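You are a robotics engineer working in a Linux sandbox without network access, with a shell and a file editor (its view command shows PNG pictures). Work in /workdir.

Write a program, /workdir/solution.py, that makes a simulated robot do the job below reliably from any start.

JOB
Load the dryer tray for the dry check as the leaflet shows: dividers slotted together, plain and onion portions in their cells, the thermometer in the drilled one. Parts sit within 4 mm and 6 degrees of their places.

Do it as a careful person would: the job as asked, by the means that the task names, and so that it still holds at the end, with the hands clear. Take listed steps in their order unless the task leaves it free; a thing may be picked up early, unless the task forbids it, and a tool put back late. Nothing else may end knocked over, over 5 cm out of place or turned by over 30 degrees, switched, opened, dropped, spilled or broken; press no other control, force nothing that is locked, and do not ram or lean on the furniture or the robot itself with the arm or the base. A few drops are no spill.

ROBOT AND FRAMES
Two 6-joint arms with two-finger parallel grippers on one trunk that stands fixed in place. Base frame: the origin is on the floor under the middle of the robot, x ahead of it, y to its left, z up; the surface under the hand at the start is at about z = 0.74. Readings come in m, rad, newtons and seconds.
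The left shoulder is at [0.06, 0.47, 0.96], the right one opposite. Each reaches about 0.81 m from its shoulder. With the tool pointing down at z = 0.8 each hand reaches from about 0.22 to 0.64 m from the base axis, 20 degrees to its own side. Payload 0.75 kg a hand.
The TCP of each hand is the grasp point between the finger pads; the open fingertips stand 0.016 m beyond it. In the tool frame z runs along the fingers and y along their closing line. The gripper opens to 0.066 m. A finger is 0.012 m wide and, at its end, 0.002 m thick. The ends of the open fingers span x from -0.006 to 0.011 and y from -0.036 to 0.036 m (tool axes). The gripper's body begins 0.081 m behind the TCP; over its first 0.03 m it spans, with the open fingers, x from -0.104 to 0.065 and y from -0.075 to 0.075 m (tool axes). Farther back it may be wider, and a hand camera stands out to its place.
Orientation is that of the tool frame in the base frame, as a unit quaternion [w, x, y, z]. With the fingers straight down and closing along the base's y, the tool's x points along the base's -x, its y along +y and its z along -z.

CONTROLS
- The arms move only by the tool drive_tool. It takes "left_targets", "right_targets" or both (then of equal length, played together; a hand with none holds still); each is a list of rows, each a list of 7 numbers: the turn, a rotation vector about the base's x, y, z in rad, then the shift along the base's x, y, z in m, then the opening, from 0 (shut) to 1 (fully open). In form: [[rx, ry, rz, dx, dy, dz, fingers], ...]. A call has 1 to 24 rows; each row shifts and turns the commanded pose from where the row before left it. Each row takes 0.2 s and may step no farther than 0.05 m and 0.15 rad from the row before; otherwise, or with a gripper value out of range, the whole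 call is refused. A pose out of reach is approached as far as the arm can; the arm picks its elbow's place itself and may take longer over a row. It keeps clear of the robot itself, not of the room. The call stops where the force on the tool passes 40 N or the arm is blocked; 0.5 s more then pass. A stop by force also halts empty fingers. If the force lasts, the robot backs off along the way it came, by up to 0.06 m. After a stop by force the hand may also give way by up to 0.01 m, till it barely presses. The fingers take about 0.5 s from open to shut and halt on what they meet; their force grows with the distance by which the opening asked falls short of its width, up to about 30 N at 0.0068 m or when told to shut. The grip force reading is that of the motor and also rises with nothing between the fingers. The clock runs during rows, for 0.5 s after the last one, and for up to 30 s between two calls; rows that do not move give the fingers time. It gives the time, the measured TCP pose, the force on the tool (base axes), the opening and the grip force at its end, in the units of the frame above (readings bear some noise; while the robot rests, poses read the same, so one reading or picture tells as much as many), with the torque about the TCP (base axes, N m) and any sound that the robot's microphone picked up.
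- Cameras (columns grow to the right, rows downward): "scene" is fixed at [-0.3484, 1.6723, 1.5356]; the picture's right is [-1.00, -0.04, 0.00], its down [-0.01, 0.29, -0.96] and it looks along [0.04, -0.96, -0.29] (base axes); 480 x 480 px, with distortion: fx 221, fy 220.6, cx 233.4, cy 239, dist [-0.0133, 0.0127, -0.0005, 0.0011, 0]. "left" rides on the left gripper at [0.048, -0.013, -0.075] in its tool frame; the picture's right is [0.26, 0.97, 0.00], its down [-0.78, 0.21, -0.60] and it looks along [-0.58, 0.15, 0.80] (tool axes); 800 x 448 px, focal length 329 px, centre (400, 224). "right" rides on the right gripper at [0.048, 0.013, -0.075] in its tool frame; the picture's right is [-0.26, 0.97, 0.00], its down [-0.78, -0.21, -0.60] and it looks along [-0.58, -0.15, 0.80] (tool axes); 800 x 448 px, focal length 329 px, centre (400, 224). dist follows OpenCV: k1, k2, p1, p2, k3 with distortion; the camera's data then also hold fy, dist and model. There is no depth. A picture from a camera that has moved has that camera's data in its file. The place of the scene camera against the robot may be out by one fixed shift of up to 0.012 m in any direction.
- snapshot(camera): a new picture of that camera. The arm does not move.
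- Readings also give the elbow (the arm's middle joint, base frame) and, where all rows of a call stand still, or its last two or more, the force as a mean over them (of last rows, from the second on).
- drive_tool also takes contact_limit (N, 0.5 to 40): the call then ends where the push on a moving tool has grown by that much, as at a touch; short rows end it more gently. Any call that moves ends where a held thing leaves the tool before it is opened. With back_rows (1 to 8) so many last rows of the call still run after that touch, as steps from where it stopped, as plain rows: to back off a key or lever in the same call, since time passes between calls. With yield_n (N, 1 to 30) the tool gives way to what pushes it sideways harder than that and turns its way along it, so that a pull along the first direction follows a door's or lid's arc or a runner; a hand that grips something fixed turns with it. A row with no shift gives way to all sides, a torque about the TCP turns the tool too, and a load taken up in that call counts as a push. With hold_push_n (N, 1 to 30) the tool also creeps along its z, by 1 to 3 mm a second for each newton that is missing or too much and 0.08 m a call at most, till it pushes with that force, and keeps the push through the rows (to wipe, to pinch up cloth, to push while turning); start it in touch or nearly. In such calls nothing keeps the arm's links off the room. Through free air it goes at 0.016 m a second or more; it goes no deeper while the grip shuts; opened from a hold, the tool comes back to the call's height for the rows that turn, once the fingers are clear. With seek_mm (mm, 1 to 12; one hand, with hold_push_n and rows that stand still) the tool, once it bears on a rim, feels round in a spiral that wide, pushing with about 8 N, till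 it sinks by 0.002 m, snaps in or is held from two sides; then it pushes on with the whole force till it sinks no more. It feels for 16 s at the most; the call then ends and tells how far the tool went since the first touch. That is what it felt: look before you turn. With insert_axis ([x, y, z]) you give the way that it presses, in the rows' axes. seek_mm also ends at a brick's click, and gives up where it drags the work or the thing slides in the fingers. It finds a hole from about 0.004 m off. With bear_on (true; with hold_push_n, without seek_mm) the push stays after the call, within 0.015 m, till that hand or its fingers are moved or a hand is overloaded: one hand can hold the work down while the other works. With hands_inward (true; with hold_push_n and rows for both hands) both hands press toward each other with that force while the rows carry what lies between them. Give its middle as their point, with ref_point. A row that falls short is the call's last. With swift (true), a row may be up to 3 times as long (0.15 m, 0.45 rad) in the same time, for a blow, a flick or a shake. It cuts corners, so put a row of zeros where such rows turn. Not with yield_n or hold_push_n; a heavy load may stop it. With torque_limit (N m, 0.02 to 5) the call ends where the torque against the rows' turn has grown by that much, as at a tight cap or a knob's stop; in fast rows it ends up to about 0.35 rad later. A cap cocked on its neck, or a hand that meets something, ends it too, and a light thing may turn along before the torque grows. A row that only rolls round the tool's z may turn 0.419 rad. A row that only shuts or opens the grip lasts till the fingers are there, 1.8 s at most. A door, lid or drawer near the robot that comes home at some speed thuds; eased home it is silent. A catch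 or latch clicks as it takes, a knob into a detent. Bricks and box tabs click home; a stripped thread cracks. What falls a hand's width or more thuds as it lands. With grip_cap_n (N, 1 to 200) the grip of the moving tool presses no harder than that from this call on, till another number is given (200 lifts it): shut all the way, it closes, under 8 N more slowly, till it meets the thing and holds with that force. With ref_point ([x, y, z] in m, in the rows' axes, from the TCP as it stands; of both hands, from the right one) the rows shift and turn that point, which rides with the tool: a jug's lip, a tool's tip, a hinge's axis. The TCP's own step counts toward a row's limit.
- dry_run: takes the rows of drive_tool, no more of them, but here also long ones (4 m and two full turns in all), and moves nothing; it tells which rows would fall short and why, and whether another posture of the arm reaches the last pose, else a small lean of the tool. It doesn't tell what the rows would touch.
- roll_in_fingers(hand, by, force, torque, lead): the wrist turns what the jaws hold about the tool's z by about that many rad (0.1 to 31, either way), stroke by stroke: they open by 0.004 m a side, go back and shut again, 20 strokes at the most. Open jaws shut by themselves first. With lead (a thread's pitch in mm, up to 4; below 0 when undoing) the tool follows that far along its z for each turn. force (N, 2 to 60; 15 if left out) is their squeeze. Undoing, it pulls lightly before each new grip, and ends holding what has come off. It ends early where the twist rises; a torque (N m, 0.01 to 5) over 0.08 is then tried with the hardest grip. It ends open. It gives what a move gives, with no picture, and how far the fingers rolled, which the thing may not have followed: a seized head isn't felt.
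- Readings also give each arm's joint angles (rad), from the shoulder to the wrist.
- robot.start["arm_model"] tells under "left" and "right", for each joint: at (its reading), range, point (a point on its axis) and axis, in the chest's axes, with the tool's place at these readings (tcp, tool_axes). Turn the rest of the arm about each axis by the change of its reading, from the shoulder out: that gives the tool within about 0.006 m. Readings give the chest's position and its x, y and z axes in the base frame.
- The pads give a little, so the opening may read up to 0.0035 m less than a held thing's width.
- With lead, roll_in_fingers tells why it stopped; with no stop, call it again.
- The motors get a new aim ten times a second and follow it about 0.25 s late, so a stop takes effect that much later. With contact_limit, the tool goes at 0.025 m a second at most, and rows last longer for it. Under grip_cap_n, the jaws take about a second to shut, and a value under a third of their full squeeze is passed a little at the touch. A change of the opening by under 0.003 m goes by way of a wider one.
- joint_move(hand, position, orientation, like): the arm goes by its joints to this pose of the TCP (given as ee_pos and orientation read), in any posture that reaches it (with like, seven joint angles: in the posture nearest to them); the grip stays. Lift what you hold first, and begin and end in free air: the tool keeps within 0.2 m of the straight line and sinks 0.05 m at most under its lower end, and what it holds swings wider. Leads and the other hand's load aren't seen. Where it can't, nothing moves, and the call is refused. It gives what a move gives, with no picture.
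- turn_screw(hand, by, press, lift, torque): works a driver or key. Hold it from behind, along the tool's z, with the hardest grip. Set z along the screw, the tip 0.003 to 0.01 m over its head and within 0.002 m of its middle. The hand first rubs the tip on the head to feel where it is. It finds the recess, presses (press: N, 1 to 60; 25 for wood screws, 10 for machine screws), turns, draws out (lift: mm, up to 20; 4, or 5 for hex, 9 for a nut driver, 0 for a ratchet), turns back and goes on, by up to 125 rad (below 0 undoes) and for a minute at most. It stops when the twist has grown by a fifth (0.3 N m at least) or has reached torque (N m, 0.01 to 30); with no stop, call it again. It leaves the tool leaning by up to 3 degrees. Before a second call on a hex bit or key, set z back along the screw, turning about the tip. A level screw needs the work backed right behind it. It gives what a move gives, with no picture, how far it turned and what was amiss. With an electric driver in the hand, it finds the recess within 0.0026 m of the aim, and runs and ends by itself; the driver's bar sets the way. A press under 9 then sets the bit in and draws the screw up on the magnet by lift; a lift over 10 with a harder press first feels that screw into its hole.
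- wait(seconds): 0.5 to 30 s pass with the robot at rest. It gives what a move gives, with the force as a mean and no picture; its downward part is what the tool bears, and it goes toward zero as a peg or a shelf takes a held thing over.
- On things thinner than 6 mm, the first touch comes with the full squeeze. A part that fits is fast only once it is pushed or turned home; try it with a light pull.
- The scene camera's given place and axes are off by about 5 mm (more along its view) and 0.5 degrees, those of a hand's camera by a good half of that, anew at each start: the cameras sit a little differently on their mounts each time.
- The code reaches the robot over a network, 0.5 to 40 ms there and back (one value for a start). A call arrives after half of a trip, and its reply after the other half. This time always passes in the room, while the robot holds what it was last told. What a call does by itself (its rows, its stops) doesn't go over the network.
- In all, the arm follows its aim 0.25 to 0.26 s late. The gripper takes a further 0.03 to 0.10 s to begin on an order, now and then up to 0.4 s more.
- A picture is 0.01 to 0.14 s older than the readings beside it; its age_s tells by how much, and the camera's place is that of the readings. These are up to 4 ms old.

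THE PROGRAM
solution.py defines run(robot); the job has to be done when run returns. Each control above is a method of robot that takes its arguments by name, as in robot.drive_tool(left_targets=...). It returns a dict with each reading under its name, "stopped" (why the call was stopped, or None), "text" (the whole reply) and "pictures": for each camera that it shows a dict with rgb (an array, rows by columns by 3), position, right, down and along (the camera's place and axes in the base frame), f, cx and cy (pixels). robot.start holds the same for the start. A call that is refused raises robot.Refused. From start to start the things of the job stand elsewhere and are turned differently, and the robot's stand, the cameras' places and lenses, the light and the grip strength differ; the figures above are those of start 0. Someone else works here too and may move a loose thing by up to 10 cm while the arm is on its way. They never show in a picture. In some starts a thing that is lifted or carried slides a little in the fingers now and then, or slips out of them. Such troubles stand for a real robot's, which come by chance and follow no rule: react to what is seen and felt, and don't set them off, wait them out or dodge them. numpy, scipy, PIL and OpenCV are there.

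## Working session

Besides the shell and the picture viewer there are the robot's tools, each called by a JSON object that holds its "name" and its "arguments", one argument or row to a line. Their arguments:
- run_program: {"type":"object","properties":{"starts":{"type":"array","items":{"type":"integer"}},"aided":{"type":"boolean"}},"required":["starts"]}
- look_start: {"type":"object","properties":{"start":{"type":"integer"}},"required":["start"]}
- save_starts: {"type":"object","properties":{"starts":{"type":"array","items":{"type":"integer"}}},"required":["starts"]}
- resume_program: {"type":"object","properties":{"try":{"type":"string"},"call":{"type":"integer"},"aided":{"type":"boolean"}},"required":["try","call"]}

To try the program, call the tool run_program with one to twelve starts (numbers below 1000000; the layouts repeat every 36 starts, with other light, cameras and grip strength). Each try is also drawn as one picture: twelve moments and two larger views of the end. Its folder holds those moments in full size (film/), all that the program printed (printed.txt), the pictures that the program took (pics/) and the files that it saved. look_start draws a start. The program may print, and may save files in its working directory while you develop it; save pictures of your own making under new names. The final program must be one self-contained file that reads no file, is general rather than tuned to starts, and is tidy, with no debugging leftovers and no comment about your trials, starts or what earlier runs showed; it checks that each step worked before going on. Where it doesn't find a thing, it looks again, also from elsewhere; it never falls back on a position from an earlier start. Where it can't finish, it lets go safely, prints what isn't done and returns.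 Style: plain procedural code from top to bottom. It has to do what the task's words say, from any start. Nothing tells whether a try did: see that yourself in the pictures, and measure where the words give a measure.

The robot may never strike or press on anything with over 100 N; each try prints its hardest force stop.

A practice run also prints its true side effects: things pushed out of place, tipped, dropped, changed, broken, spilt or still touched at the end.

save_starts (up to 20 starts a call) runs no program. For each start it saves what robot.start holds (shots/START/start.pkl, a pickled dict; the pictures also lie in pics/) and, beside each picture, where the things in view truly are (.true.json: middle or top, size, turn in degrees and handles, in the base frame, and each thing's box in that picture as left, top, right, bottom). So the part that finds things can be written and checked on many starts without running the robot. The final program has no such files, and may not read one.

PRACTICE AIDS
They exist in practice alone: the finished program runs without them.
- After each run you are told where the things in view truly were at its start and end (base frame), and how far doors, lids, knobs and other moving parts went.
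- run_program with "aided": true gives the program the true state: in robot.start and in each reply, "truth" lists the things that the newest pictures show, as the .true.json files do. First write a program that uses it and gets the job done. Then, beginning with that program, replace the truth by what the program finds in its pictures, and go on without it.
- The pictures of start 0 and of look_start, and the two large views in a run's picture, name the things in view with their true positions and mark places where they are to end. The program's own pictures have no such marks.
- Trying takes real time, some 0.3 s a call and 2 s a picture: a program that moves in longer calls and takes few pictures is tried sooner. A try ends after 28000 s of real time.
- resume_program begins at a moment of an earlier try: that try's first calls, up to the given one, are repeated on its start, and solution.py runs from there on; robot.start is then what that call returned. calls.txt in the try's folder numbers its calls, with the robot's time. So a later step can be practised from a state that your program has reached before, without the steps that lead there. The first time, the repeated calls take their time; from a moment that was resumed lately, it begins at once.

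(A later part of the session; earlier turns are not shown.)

{"name": "run_program", "arguments": {
  "starts": [3],
  "aided": true
}}

```text
start 3: the program ran to its end; ended at 314 s after 284 calls; force stops 0; side effects: none; picture: runs/007_start3/film.png
truly, at the start (base frame, m): dryer tray middle [0.579, 0.07, 0.758], turned -90.0 degrees; long divider middle [0.431, 0.07, 0.756], turned -90.0 degrees; cross divider middle [0.348, 0.185, 0.756], turned -90.0 degrees; cross divider middle [0.348, -0.045, 0.756], turned -90.0 degrees; cross divider middle [0.388, 0.185, 0.756], turned -90.0 degrees; cross divider middle [0.388, -0.045, 0.756], turned -90.0 degrees; plain beef portion middle [0.462, 0.429, 0.759], turned 161.0 degrees; plain beef portion middle [0.359, 0.545, 0.756], turned 167.0 degrees; plain beef portion middle [0.716, 0.417, 0.755], turned 96.0 degrees; plain beef portion middle [0.59, 0.499, 0.759], turned -5.0 degrees; onion beef portion middle [0.386, -0.245, 0.759], turned 3.0 degrees; onion beef portion middle [0.35, -0.393, 0.757], turned 24.0 degrees; onion beef portion middle [0.506, -0.245, 0.759], turned -5.0 degrees; onion beef portion middle [0.453, -0.356, 0.759], turned 94.0 degrees; onion beef portion middle [0.626, -0.245, 0.759], turned 3.0 degrees; drilled onion portion middle [0.644, -0.412, 0.756], turned -36.0 degrees
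truly, at the end (base frame, m): dryer tray middle [0.579, 0.07, 0.758], turned -90.0 degrees; long divider middle [0.431, 0.07, 0.756], turned -90.0 degrees; cross divider middle [0.348, 0.185, 0.756], turned -90.0 degrees; cross divider middle [0.348, -0.045, 0.756], turned -90.0 degrees; cross divider middle [0.388, 0.185, 0.756], turned -90.0 degrees; cross divider middle [0.388, -0.045, 0.756], turned -90.0 degrees; plain beef portion middle [0.462, 0.429, 0.759], turned 161.0 degrees; plain beef portion middle [0.359, 0.545, 0.756], turned 167.0 degrees; plain beef portion middle [0.716, 0.417, 0.755], turned 96.0 degrees; plain beef portion middle [0.59, 0.499, 0.759], turned -5.0 degrees; onion beef portion middle [0.386, -0.245, 0.759], turned 3.0 degrees; onion beef portion middle [0.35, -0.393, 0.757], turned 24.0 degrees; onion beef portion middle [0.506, -0.245, 0.759], turned -5.0 degrees; onion beef portion middle [0.453, -0.356, 0.759], turned 94.0 degrees; onion beef portion middle [0.626, -0.245, 0.759], turned 3.0 degrees; drilled onion portion middle [0.644, -0.412, 0.756], turned -36.0 degrees
8, 2.7] 0.0658 []
rand right [ 0.407 -0.137  0.933] err [ -6.2 -11.7  -7.4] [-0.76  1.74  1.19] None F [-13.9, -12.9, -2.8] 0.0658 []
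rand right [ 0.345 -0.233  0.884] err [ -6.1 -10.9 -13.5] [-1.19  3.21  1.63] None F [10.9, 9.7, -2.1] 0.0658 []
small right [ 0.357 -0.229  0.896] err [ -9.  -11.4 -12.9] [-0.7   2.85  1.45] None F [-3.1, -3.2, -5.6] 0.0658 []
rand right [0.37  0.009 0.898] err [ -4.7 -11.8  -9.8] [0.3  0.68 1.56] None F [-13.1, -22.6, -2.9] 0.0658 []
rand right [0.34  0.021 0.85 ] err [ -4.  -10.2  -5.8] [-0.76  2.05  0.83] None F [3.5, 6.4, 4.7] 0.0658 []
small right [0.327 0.013 0.852] err [ -6.6 -15.8 -28.6] [-2.96  3.29  1.02] None F [12.0, 27.4, -3.6] 0.0658 []
rand right [ 0.399 -0.105  0.93 ] err [ -6.1  -8.1 -24.3] [-2.32  3.1   0.44] None F [13.9, 20.8, -2.6] 0.0658 []
rand right [ 0.287 -0.044  0.88 ] err [ -4.5 -13.2 -21.8] [-1.49  1.86  1.42] None F [9.0, 16.7, -2.1] 0.0658 []
small right [ 0.3   -0.039  0.886] err [ -7.2 -11.8 -22.2] [-1.36  1.59  1.43] None F [7.6, 16.3, -2.7] 0.0658 []
rand right [ 0.447 -0.053  0.898] err [ -5.7 -10.9 -10.2] [-0.84 -0.63  1.7 ] None F [-16.6, -19.8, -2.5] 0.0658 []
rand right [ 0.34  -0.14   0.938] err [ -2.8  -9.5 -17.9] [-0.51  0.62  1.11] None F [10.9, 12.5, -1.6] 0.0658 []
small right [ 0.33  -0.142  0.936] err [ -4.2 -11.3 -17. ] [-0.52  0.6   1.27] None F [12.2, 12.2, -0.2] 0.0658 []
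rand right [ 0.454 -0.134  0.923] err [-5.2 -9.9 -8.9] [0.11 2.06 1.22] None F [-18.9, -13.8, -4.0] 0.0658 []
rand right [ 0.367 -0.116  0.883] err [ -5.7 -14.  -21.2] [-1.06  2.74  1.59] None F [13.1, 13.6, -2.4] 0.0658 []
small right [ 0.372 -0.129  0.883] err [ -7.1 -12.7 -20.7] [-1.21  2.74  1.58] None F [12.0, 13.7, -2.8] 0.0658 []
rand right [ 0.355 -0.074  0.92 ] err [ -4.1 -12.5  -8.5] [0.75 0.35 1.46] None F [-12.7, -16.9, -3.2] 0.0658 []
rand right [ 0.289 -0.13   0.936] err [ -5.  -10.8 -16.5] [-0.25  1.55  1.32] None F [9.3, 13.1, 0.5] 0.0658 []
small right [ 0.298 -0.144  0.923] err [ -5.9 -10.3 -14.7] [-0.3   1.08  1.26] None F [9.9, 12.5, -0.2] 0.0658 []
rand right [ 0.377 -0.211  0.883] err [ -5.3 -11.8  -5. ] [-1.08  0.82  1.94] None F [-7.7, -2.1, 2.2] 0.0658 []
rand right [ 0.381 -0.022  0.877] err [ -3.5 -12.5  -8.6] [0.07 1.8  1.5 ] None F [-13.6, -18.8, -1.0] 0.0658 []
small right [ 0.383 -0.017  0.874] err [ -5.6 -13.1  -8.1] [-0.57  1.87  1.44] None F [-12.8, -17.1, 0.5] 0.0658 []
 right [ 0.35 -0.3   1.  ] err [ -1.6  -6.5 -11.6] [0.92 1.37 1.83] None F [12.0, 6.2, 0.9] 0.0658 []
```

```bash
cd /workdir && ls && cat lib0.py kin.py && cat solution.py
```

```text
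exp1.py
exp2.py
fit1.py
geo.py
kin.py
lib0.py
mont.py
ov.py
pics
runs
shots
solution.py
start0
tab.py
tab2.py
v
vis0.py
import numpy as np, time, pickle, os
from scipy.spatial.transform import Rotation as Rot
DOWN=Rot.from_matrix(np.diag([-1.,1,-1]))
def pose(r,h):
    q=r[h+'_orientation']
    return np.array(r[h+'_ee_pos']),Rot.from_quat([q[1],q[2],q[3],q[0]])
def rv(x,y,z): return Rot.from_rotvec(np.radians([x,y,z]))
class Dev:
    def __init__(s,robot):
        s.robot=robot; r=robot.start; s.r=r
        s.cmd={h:list(pose(r,h)) for h in('left','right')}
        s.g={'left':1,'right':1}
        s.log=[dict(kind='start',r={k:v for k,v in r.items() if k!='pictures'},cams={c:{k:v for k,v in p.items() if k!='rgb'} for c,p in r['pictures'].items()})]
        s.n=0
    def go(s,h,p,R,g=None,step=0.04,extra=0,quiet=False,tag='',**kw):
        if g is None: g=s.g[h]
        s.g[h]=g
        p0,R0=s.cmd[h]
        d=np.array(p)-p0; w=(R*R0.inv()).as_rotvec()
        n=int(max(np.ceil(np.linalg.norm(d)/step),np.ceil(np.linalg.norm(w)/0.14),1))
        n=min(n,24-extra)
        r=s.robot.drive_tool(**{h+'_targets':[[*(w/n),*(d/n),g]]*n+[[0]*6+[g]]*extra},**kw)
        s.cmd[h]=[np.array(p,float),R]; s.r=r
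        pm,Rm=pose(r,h)
        if not quiet: print(tag,h,np.round(p,3),'err',np.round((pm-p)*1000,1),np.round(np.degrees((Rm*R.inv()).as_rotvec()),2),r['stopped'],'F',r[h+'_force'],r[h+'_grip_width'],[l for l in r['text'].split('\n') if 'reach' in l or 'sound' in l])
        s.log.append(dict(kind='go',tag=tag,h=h,p=np.array(p,float),R=R.as_matrix(),r={k:v for k,v in r.items() if k!='pictures'}))
        return r
    def wait(s,t,h,tag=''):
        r=s.robot.wait(seconds=t); s.r=r
        s.log.append(dict(kind='wait',tag=tag,h=h,p=s.cmd[h][0],R=s.cmd[h][1].as_matrix(),r={k:v for k,v in r.items() if k!='pictures'}))
        return r
    def snap(s,c):
        r=s.robot.snapshot(camera=c)
        s.log.append(dict(kind='snap',h=c,pic=r['pictures'][c],truth=r.get('truth'),r={k:v for k,v in s.r.items() if k!='pictures'}))
        return r
    def save(s):
        pickle.dump(s.log,open('log.pkl','wb'))
import numpy as np
from scipy.spatial.transform import Rotation as Rot
J=[0,1,3,4,5,6]
def arm(start,h):
    m=start['arm_model'][h]; c=np.array(start['chest position'])
    ax=np.array(m['axis'])[J]; ax/=np.linalg.norm(ax,axis=1)[:,None]
    return dict(at=np.array(m['at'])[J],pt=np.array(m['point'])[J]+c,ax=ax,tcp=np.array(m['tcp'])+c,R=Rot.from_matrix(np.array(m['tool_axes']).T).as_matrix(),lim=np.array(m['range'])[J])
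def fk(a,q,jac=False):
    R=np.eye(3);t=np.zeros(3);axs=[];pts=[]
    for i in range(6):
        w=R@a['ax'][i];p=R@a['pt'][i]+t
        axs.append(w);pts.append(p)
        Ri=Rot.from_rotvec(w*(q[i]-a['at'][i])).as_matrix()
        R=Ri@R;t=Ri@(t-p)+p
    P=R@a['tcp']+t;Rt=R@a['R']
    if not jac: return P,Rt
    Jm=np.array([np.r_[np.cross(w,P-p),w] for w,p in zip(axs,pts)]).T
    return P,Rt,Jm
def ik(a,P,R,q):
    q=np.array(q,float)
    for _ in range(50):
        p,r,Jm=fk(a,q,True)
        e=np.r_[P-p,Rot.from_matrix(R@r.T).as_rotvec()]
        if np.abs(e).max()<1e-7:break
        q+=np.linalg.solve(Jm.T@Jm+1e-6*np.eye(6),Jm.T@e)
    return q
import numpy as np
from scipy.spatial.transform import Rotation as Rot
J=[0,1,3,4,5,6]
def arm(start,h):
    m=start['arm_model'][h]; c=np.array(start['chest position'])
    ax=np.array(m['axis'])[J]; ax/=np.linalg.norm(ax,axis=1)[:,None]
    return dict(at=np.array(m['at'])[J],pt=np.array(m['point'])[J]+c,ax=ax,tcp=np.array(m['tcp'])+c,R=Rot.from_matrix(np.array(m['tool_axes']).T).as_matrix(),lim=np.array(m['range'])[J])
def fk(a,q,jac=False):
    R=np.eye(3);t=np.zeros(3);axs=[];pts=[]
    for i in range(6):
        w=R@a['ax'][i];p=R@a['pt'][i]+t
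        axs.append(w);pts.append(p)
        Ri=Rot.from_rotvec(w*(q[i]-a['at'][i])).as_matrix()
        R=Ri@R;t=Ri@(t-p)+p
    P=R@a['tcp']+t;Rt=R@a['R']
    if not jac: return P,Rt
    Jm=np.array([np.r_[np.cross(w,P-p),w] for w,p in zip(axs,pts)]).T
    return P,Rt,Jm
def ik(a,P,R,q):
    q=np.array(q,float)
    for _ in range(50):
        p,r,Jm=fk(a,q,True)
        e=np.r_[P-p,Rot.from_matrix(R@r.T).as_rotvec()]
        if np.abs(e).max()<1e-7:break
        q+=np.linalg.solve(Jm.T@Jm+1e-6*np.eye(6),Jm.T@e)
    return q
import numpy as np, time, pickle, os
from scipy.spatial.transform import Rotation as Rot
DOWN=Rot.from_matrix(np.diag([-1.,1,-1]))
def pose(r,h):
    q=r[h+'_orientation']
    return np.array(r[h+'_ee_pos']),Rot.from_quat([q[1],q[2],q[3],q[0]])
def rv(x,y,z): return Rot.from_rotvec(np.radians([x,y,z]))
class Dev:
    def __init__(s,robot):
        s.robot=robot; r=robot.start; s.r=r
        s.cmd={h:list(pose(r,h)) for h in('left','right')}
        s.g={'left':1,'right':1}
        s.log=[dict(kind='start',r={k:v for k,v in r.items() if k!='pictures'},cams={c:{k:v for k,v in p.items() if k!='rgb'} for c,p in r['pictures'].items()})]
        s.n=0
    def go(s,h,p,R,g=None,step=0.04,extra=0,quiet=False,tag='',**kw):
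        if g is None: g=s.g[h]
        s.g[h]=g
        p0,R0=s.cmd[h]
        d=np.array(p)-p0; w=(R*R0.inv()).as_rotvec()
        n=int(max(np.ceil(np.linalg.norm(d)/step),np.ceil(np.linalg.norm(w)/0.14),1))
        n=min(n,24-extra)
        r=s.robot.drive_tool(**{h+'_targets':[[*(w/n),*(d/n),g]]*n+[[0]*6+[g]]*extra},**kw)
        s.cmd[h]=[np.array(p,float),R]; s.r=r
        pm,Rm=pose(r,h)
        if not quiet: print(tag,h,np.round(p,3),'err',np.round((pm-p)*1000,1),np.round(np.degrees((Rm*R.inv()).as_rotvec()),2),r['stopped'],'F',r[h+'_force'],r[h+'_grip_width'],[l for l in r['text'].split('\n') if 'reach' in l or 'sound' in l])
        s.log.append(dict(kind='go',tag=tag,h=h,p=np.array(p,float),R=R.as_matrix(),r={k:v for k,v in r.items() if k!='pictures'}))
        return r
    def wait(s,t,h,tag=''):
        r=s.robot.wait(seconds=t); s.r=r
        s.log.append(dict(kind='wait',tag=tag,h=h,p=s.cmd[h][0],R=s.cmd[h][1].as_matrix(),r={k:v for k,v in r.items() if k!='pictures'}))
        return r
    def snap(s,c):
        r=s.robot.snapshot(camera=c)
        s.log.append(dict(kind='snap',h=c,pic=r['pictures'][c],truth=r.get('truth'),r={k:v for k,v in s.r.items() if k!='pictures'}))
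        return r
    def save(s):
        pickle.dump(s.log,open('log.pkl','wb'))
def run(robot):
    D=Dev(robot)
    rng=np.random.default_rng(1)
    for h,sg in(('left',1),('right',-1)):
        a=arm(robot.start,h); q=a['at'].copy()
        D.go('right' if h=='left' else 'left',[0.35,-0.42*sg,1.0],DOWN)
        n=0
        while n<70:
            yaw=rng.uniform(-130,130)
            tilt=rng.uniform(0,1)**2*35;az=rng.uniform(0,2*np.pi)
            R=rv(tilt*np.cos(az),tilt*np.sin(az),0)*rv(0,0,yaw)*DOWN
            tgt=np.array([rng.uniform(0.33,0.46),0.07+sg*rng.uniform(0.0,0.28),0.75])
            d=R.apply([-0.35,0,0.94])
            dist=rng.uniform(0.1,0.2)
            p=tgt-d*dist
            if p[2]<0.84: continue
            q0=np.array(D.r[h+'_joint angles'])[J]
            q=ik(a,p,R.as_matrix(),q0)
            pp,RR=fk(a,q)
            if np.linalg.norm(pp-p)>1e-4 or (q<a['lim'][:,0]+0.12).any() or (q>a['lim'][:,1]-0.1).any() or q[2]<0.35 or q[4]<0.4 or abs(q[5]-q0[5])>2.8 or abs(q[3])>1.3: continue
            if np.linalg.norm((R*D.cmd[h][1].inv()).as_rotvec())>2.8: continue
            D.go(h,p,R,tag='rand',extra=1); D.snap(h); n+=1
            if n%3==0:
                D.go(h,p+rng.uniform(-1,1,3)*0.015,rv(*rng.uniform(-3,3,3))*R,tag='small',extra=1); D.snap(h); n+=1
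        D.go(h,[0.35,0.3*sg,1.0],DOWN)
    D.save()
```

```bash
cd /workdir && cat vis0.py fit1.py mont.py
```

```text
import numpy as np,cv2
from scipy.spatial.transform import Rotation as Rot
F=329.3;C0=np.array([400.,224.])
def expm(w): return Rot.from_rotvec(w).as_matrix()
def logm(R): return Rot.from_matrix(R).as_rotvec()
def T(R,p):
    M=np.eye(4);M[:3,:3]=R;M[:3,3]=p;return M
def camT(pic):
    R=np.array([pic['right'],pic['down'],pic['along']]).T
    return T(Rot.from_matrix(R).as_matrix(),pic['position'])
def flat(x,y,z,yaw): return T(expm([0,0,yaw]),[x,y,z])
def chroma(rgb):
    f=cv2.GaussianBlur(rgb.astype(np.float32),(0,0),0.8)+4
    return np.log(f[...,0]/f[...,1]),np.log(f[...,2]/f[...,1]),f[...,1]-4,f
def balance(rgb):
    u,v,g,f=chroma(rgb)
    m=(u<-0.22)&(u>-0.75)&(v<0.02)&(v>-0.4)&(g>60)
    return np.median(u[m])+0.44,np.median(v[m])+0.17
def ramp(x,a,b): return np.clip((x-a)/(b-a),0,1)
def classes(rgb,bal):
    u,v,g,f=chroma(rgb);u=u-bal[0];v=v-bal[1];mx=f.max(2)-4
    blue=ramp(v,0.10,0.26)*ramp(-u,0.1,0.3)
    green=ramp(-u,0.14,0.28)*ramp(-v,0.02,0.09)*ramp(u,-0.95,-0.75)*ramp(g,14,24)
    brown=ramp(u,0.06,0.16)*ramp(-v,0.12,0.24)
    neutral=ramp(-np.hypot(u,v),-0.24,-0.14)
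    grey=neutral*ramp(mx,55,75)
    dark=neutral*ramp(-mx,-65,-50)
    return dict(blue=blue,green=green,brown=brown,grey=grey,dark=dark)
def project(Cm,X):
    P=(X-Cm[:3,3])@Cm[:3,:3]
    z=np.maximum(P[:,2],1e-3)
    return C0+F*P[:,:2]/z[:,None],P
SG=np.array([[x,y,z] for x in(-1,1) for y in(-1,1) for z in(-1,1)])
def box_sil(lo,hi,eye,step):
    """silhouette samples of an axis-aligned box: point, outward direction, tangent"""
    lo=np.array(lo,float);hi=np.array(hi,float);out=[]
    for k in range(3):
        i,j=(k+1)%3,(k+2)%3
        for si in(0,1):
            for sj in(0,1):
                fi=eye[i]>hi[i] if si else eye[i]<lo[i]
                fj=eye[j]>hi[j] if sj else eye[j]<lo[j]
                if fi==fj: continue
                n=max(1,int((hi[k]-lo[k])/step))
                P=np.zeros((n,9));P[:,k]=lo[k]+(np.arange(n)+.5)/n*(hi[k]-lo[k])
                P[:,i]=hi[i] if si else lo[i];P[:,j]=hi[j] if sj else lo[j]
                P[:,3+i]=2*si-1;P[:,3+j]=2*sj-1;P[:,6+k]=1
                out.append(P)
    return np.vstack(out) if out else np.zeros((0,9))
def hits(lo,hi,eye,X):
    d=X-eye
    with np.errstate(divide='ignore',invalid='ignore'):
        a=(np.array(lo)-eye)/d;b=(np.array(hi)-eye)/d
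    t0=np.minimum(a,b).max(1);t1=np.maximum(a,b).min(1)
    return np.where((t1>t0)&(t1>0),t0,np.inf)
def sample(img,uv):
    return cv2.remap(img,uv[...,0].astype(np.float32),uv[...,1].astype(np.float32),cv2.INTER_LINEAR,borderMode=cv2.BORDER_CONSTANT)
def search(rgbf,pin,pout,uv,n,rng,w=3):
    k=np.arange(-rng-w-1,rng+w+2)
    pts=uv[:,None]+k[None,:,None]*n[:,None]
    a=sample(pin,pts);b=sample(pout,pts)
    ks=np.arange(w+1,len(k)-w-1)
    sc=np.minimum(np.mean([a[:,ks-i] for i in range(1,w)],0),np.mean([b[:,ks+i] for i in range(2,w+2)],0))
    sc=sc*(1-0.4*(k[ks]/rng)**2)
    j=sc.argmax(1);best=sc.max(1);d=k[ks][j].astype(float)
    t=np.linspace(-2.5,2.5,11)
    for _ in range(2):
        prof=sample(rgbf,uv[:,None]+(d[:,None]+t)[...,None]*n[:,None])
        ci=prof[:,:2].mean(1);co=prof[:,-2:].mean(1);dc=ci-co
        al=np.clip(((prof-co[:,None])*dc[:,None]).sum(2)/((dc**2).sum(1)[:,None]+1e-6),0,1)
        d=d+(al.sum(1)-5.5)*0.5
    return d,best*(np.sqrt((dc**2).sum(1))>8)
from vis0 import *
import pickle,sys
TH=0.003
def parts(name):
    if 'long' in name: return [([-.246,-TH/2,-.008],[.246,TH/2,.008]),([-.249,-.02,-.008],[-.246,.02,.008]),([.246,-.02,-.008],[.249,.02,.008])]
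    if 'cross' in name: return [([-.0885,-TH/2,-.008],[.0885,TH/2,.008]),([-.0915,-.008,-.008],[-.0885,.008,.008]),([.0885,-.008,-.008],[.0915,.008,.008])]
    if 'board' in name: return [([-.45,-.1875,-.004],[.45,.1875,.004])]
    if 'tray' in name: return [([-.26,-.102,.005],[.26,.102,.009])]
    return [([-.045,-.029,-.011],[.045,.029,.011])]
def measure(Cm,objs,cl,rgbf,rng,use=None):
    rows=[]
    for oi,o in enumerate(objs):
        nm=o['name']
        if use and not any(u in nm for u in use): continue
        M=o['T'];eye=(Cm[:3,3]-M[:3,3])@M[:3,:3]
        S=np.vstack([box_sil(lo,hi,eye,0.004 if 'divid' in nm else 0.008) for lo,hi in parts(nm)])
        if 'tray' in nm: S=S[(S[:,5]>0)]
        X=S[:,:3]@M[:3,:3].T+M[:3,3];O=S[:,3:6]@M[:3,:3].T;Tn=S[:,6:]@M[:3,:3].T
        uv,P=project(Cm,X)
        ok=(P[:,2]>0.03)&(np.abs(uv-C0)<C0-4).all(1)
        if ok.sum()==0: continue
        X,O,Tn,uv,P,S=X[ok],O[ok],Tn[ok],uv[ok],P[ok],S[ok]
        N=np.cross(X-Cm[:3,3],Tn);N/=np.linalg.norm(N,axis=1)[:,None];N*=np.sign((N*O).sum(1))[:,None]
        Nc=N@Cm[:3,:3];n=Nc[:,:2]/np.linalg.norm(Nc[:,:2],axis=1)[:,None]
        g=N*(F/P[:,2]/np.linalg.norm(Nc[:,:2],axis=1))[:,None]
        Xo=X+N*(3*P[:,2]/F)[:,None];ok=np.ones(len(X),bool)
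        for o2 in objs:
            if 'board' in o2['name'] or 'tray' in o2['name']: continue
            M2=o2['T']
            for lo,hi in parts(o2['name']):
                ok&=~np.isfinite(hits(lo,hi,(Cm[:3,3]-M2[:3,3])@M2[:3,:3],(Xo-M2[:3,3])@M2[:3,:3]))
        if ok.sum()==0: continue
        X,uv,n,g,S=X[ok],uv[ok],n[ok],g[ok],S[ok]
        if 'divid' in nm: pin,pout,sig=cl['blue'],cl['green']+cl['grey'],0.5
        elif 'board' in nm: pin,pout,sig=cl['green'],cl['grey'],0.7
        elif 'tray' in nm: pin,pout,sig=cl['grey'],cl['green'],3
        else: pin,pout,sig=cl['brown'],cl['green']+cl['grey'],6
        d,q=search(rgbf,pin,pout,uv,n,rng)
        ok=q>0.4
        rows.append(dict(oi=oi,X=X[ok],g=g[ok],d=d[ok],uv=uv[ok],n=n[ok],sig=sig,S=S[ok]))
    return rows
def fitcam(C0m,objs,cl,rgbf):
    Cm=C0m.copy()
    for rng in(40,40,30,20,12,8,5,4,3):
        rows=measure(Cm,objs,cl,rgbf,rng)
        X=np.vstack([r['X'] for r in rows]);g=np.vstack([r['g'] for r in rows]);d=np.concatenate([r['d'] for r in rows]);sig=np.concatenate([np.full(len(r['d']),r['sig']) for r in rows])
        sig=np.hypot(sig,(rng-3)/4)
        Jm=-np.c_[g,np.cross(X-Cm[:3,3],g)]
        e0=np.r_[Cm[:3,3]-C0m[:3,3],logm(Cm[:3,:3]@C0m[:3,:3].T)];Pi=np.diag(1/np.array([.008]*3+[.06]*3)**2)
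        x=np.zeros(6)
        for _ in range(5):
            w=1/(1+((d-Jm@x)/sig/2)**2)/sig**2/4
            H=Jm.T@(Jm*w[:,None]);x=np.linalg.solve(H+Pi,Jm.T@(w*d)-Pi@e0)
        Cm=T(expm(x[3:])@Cm[:3,:3],Cm[:3,3]+x[:3])
    return Cm,H,rows
def truthobjs(truth):
    objs=[dict(name=t['name'],T=flat(*t['centre'],np.radians(t['yaw']))) for t in truth if t['tilt']==0 and 'therm' not in t['name'] and 'board' not in t['name']]
    tr=[o for o in objs if 'tray' in o['name']][0]['T']
    b=tr@flat(0,-0.076,0,0);b[2,3]=0.744
    return objs+[dict(name='board',T=b)]
def show(rgb,rows):
    im=np.ascontiguousarray(rgb[:,:,::-1])
    for r in rows:
        for a,n,d in zip(r['uv'],r['n'],r['d']):
            cv2.line(im,tuple(np.round(a*16).astype(int)),tuple(np.round((a+n*d*3)*16).astype(int)),(0,255,255),1,cv2.LINE_AA,4)
    return im[::-1,::-1]
if __name__=='__main__':
    np.set_printoptions(precision=1,suppress=True,linewidth=200)
    L=pickle.load(open(sys.argv[1]+'/log.pkl','rb'))
    S=[e for e in L if e['kind']=='snap']
    objs=truthobjs(L[0]['r']['truth'])
    bal={h:balance(cv2.imread(sys.argv[1]+f'/pics/000_{h}.png')[:,:,::-1]) for h in('left','right')}
    out=[];res=[]
    for k,e in enumerate(S):
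        rgb=e['pic']['rgb'];cl=classes(rgb,bal[e['h']]);C=camT(e['pic'])
        Cm,H,rows=fitcam(C,objs,cl,rgb.astype(np.float32))
        sd=np.sqrt(np.diag(np.linalg.inv(H+np.eye(6))))
        print(k,(Cm[:3,3]-C[:3,3])*1000,np.degrees(logm(Cm[:3,:3]@C[:3,:3].T)),'sd',sd[:3]*1000,np.degrees(sd[3:]),sum(len(r['d']) for r in rows))
        out.append(show(rgb,rows));res.append(dict(C=C,Cm=Cm,H=H,h=e['h'],r=e['r']))
        cv2.imwrite(f'v/f{k:02d}.png',out[-1][::-1,::-1])
    pickle.dump(res,open(sys.argv[1]+'/cams.pkl','wb'))
import sys,cv2,numpy as np
# mont.py out cols scale files...
out,cols,sc=sys.argv[1],int(sys.argv[2]),float(sys.argv[3])
ims=[]
for f in sys.argv[4:]:
    im=cv2.imread(f)
    if 'scene' not in f and im.shape[:2]==(448,800): im=im[::-1,::-1].copy()
    im=cv2.resize(im,None,fx=sc,fy=sc,interpolation=cv2.INTER_AREA if sc<1 else cv2.INTER_CUBIC)
    cv2.putText(im,f.split('/')[-1][:-4],(3,16),0,0.55,(0,255,255),2)
    ims.append(im)
H=max(i.shape[0] for i in ims);W=max(i.shape[1] for i in ims)
ims=[cv2.copyMakeBorder(i,0,H-i.shape[0],0,W-i.shape[1],0) for i in ims]
while len(ims)%cols: ims.append(np.zeros_like(ims[0]))
cv2.imwrite(out,np.vstack([np.hstack(ims[i:i+cols]) for i in range(0,len(ims),cols)]))
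```

```bash
cd /workdir && time python fit1.py runs/007_start3 > fit7.txt; awk 'NR%7==0' fit7.txt; ls runs/007_start3 | head
```

```text
6 [ 6.6  3.8 -5.4] [-2.8  2.8  2. ] sd [0.9 0.2 0.5] [0.1 0.2 0. ] 837
13 [ 4.8  4.4 -3.2] [-0.7  2.9  2.5] sd [0.5 0.6 0.3] [0.1 0.2 0. ] 265
20 [1.9 1.2 1.4] [-1.5  1.9  2.1] sd [0.7 0.6 0.5] [0.1 0.2 0.1] 520
27 [ 7.6  6.1 -2.1] [-1.1  2.3  2.8] sd [0.7 0.4 0.3] [0.1 0.2 0.1] 243
34 [1.  0.9 0.8] [-1.7  1.9  1.9] sd [0.5 0.5 0.4] [0.1 0.1 0. ] 336
41 [2.6 2.4 4.6] [-2.7  1.1  1.2] sd [1.  1.1 0.7] [0.2 0.2 0.1] 319
48 [ 1.3  6.2 -4.2] [-2.4  2.1  2.3] sd [0.5 0.2 0.5] [0.1 0.2 0. ] 616
55 [ 2.4  8.2 -5.9] [-2.9  2.4  1.7] sd [0.5 0.4 0.6] [0.1 0.1 0. ] 847
62 [3.5 2.  1.3] [-2.2  2.2  2.3] sd [0.8 0.3 0.4] [0.1 0.2 0. ] 430
69 [5.3 2.9 0.8] [-1.6  1.6  2.3] sd [0.9 0.6 0.3] [0.1 0.2 0.1] 377
76 [-0.1 -3.4  6.5] [2.1 2.6 2.3] sd [0.4 0.3 0.4] [0.  0.1 0. ] 600
83 [-1.2  1.   5.6] [2.4 1.5 0.8] sd [0.6 0.6 0.7] [0.1 0.2 0.1] 302
90 [ 4.2 -2.9 -0.7] [2.8 2.3 0.5] sd [0.6 0.2 0.3] [0.1 0.2 0. ] 792
97 [ 2.6 -2.4  1. ] [2.3 1.1 0.1] sd [0.2 0.1 0.3] [0.  0.1 0. ] 821
104 [-1.3 -1.1  4.4] [3.2 0.1 0.1] sd [0.7 0.5 0.9] [0.1 0.2 0. ] 363
111 [-0.6 -1.9  2.1] [2.9 0.5 0.1] sd [0.3 0.2 0.3] [0.  0.1 0. ] 350
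118 [ 4.  -2.   5.7] [ 2.2 -0.2 -0.7] sd [0.6 0.5 0.6] [0.1 0.2 0.1] 338
125 [ 5.2 -4.5 -0.5] [2.1 4.3 1.1] sd [0.8 0.6 0.3] [0.1 0.2 0. ] 504
132 [ 1.6 -3.4  2.6] [2.9 2.2 0.7] sd [0.5 0.3 0.4] [0.1 0.2 0. ] 406
139 [ 3.5 -5.8  2.6] [3.1 2.7 1.3] sd [0.6 0.4 0.3] [0.1 0.2 0. ] 527
calls.txt
cams.pkl
film
film.png
log.pkl
pics
printed.txt
solution.py
real	1m13.896s
user	1m11.796s
sys	0m0.966s
```

View /workdir/start0/pics/000_scene.png

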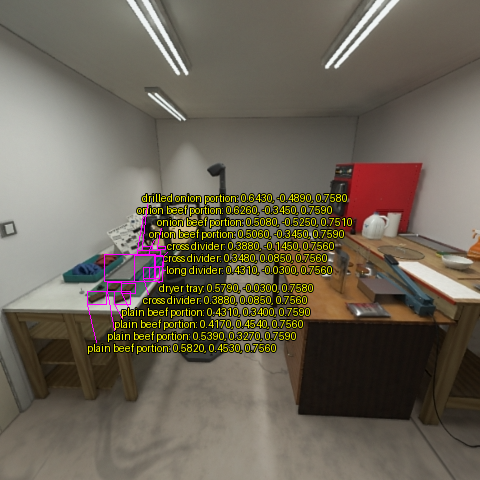

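```bash
cd /workdir && python mont.py v/m.png 2 1 v/f06.png v/f20.png v/f76.png v/f97.png && python mont.py v/m2.png 2 1 shots/0/pics/000_left.png shots/0/pics/000_right.png runs/006_start3/pics/033*.png runs/006_start3/pics/036*.png; ls shots/0/pics runs/006_start3/pics | head -60
```

```text
runs/006_start3/pics:
000_left.json
000_left.png
000_right.json
000_right.png
000_scene.json
000_scene.png
002_right.json
002_right.png
004_right.json
004_right.png
006_right.json
006_right.png
008_right.json
008_right.png
011_right.json
011_right.png
013_right.json
013_right.png
015_right.json
015_right.png
017_right.json
017_right.png
020_right.json
020_right.png
022_right.json
022_right.png
024_right.json
024_right.png
026_right.json
026_right.png
029_right.json
029_right.png
031_right.json
031_right.png
033_right.json
033_right.png
036_right.json
036_right.png
038_right.json
038_right.png
040_right.json
040_right.png
044_right.json
044_right.png
046_right.json
046_right.png
048_right.json
048_right.png
050_right.json
050_right.png
052_right.json
052_right.png
055_right.json
055_right.png

shots/0/pics:
000_left.json
000_left.png
000_left.true.json
```

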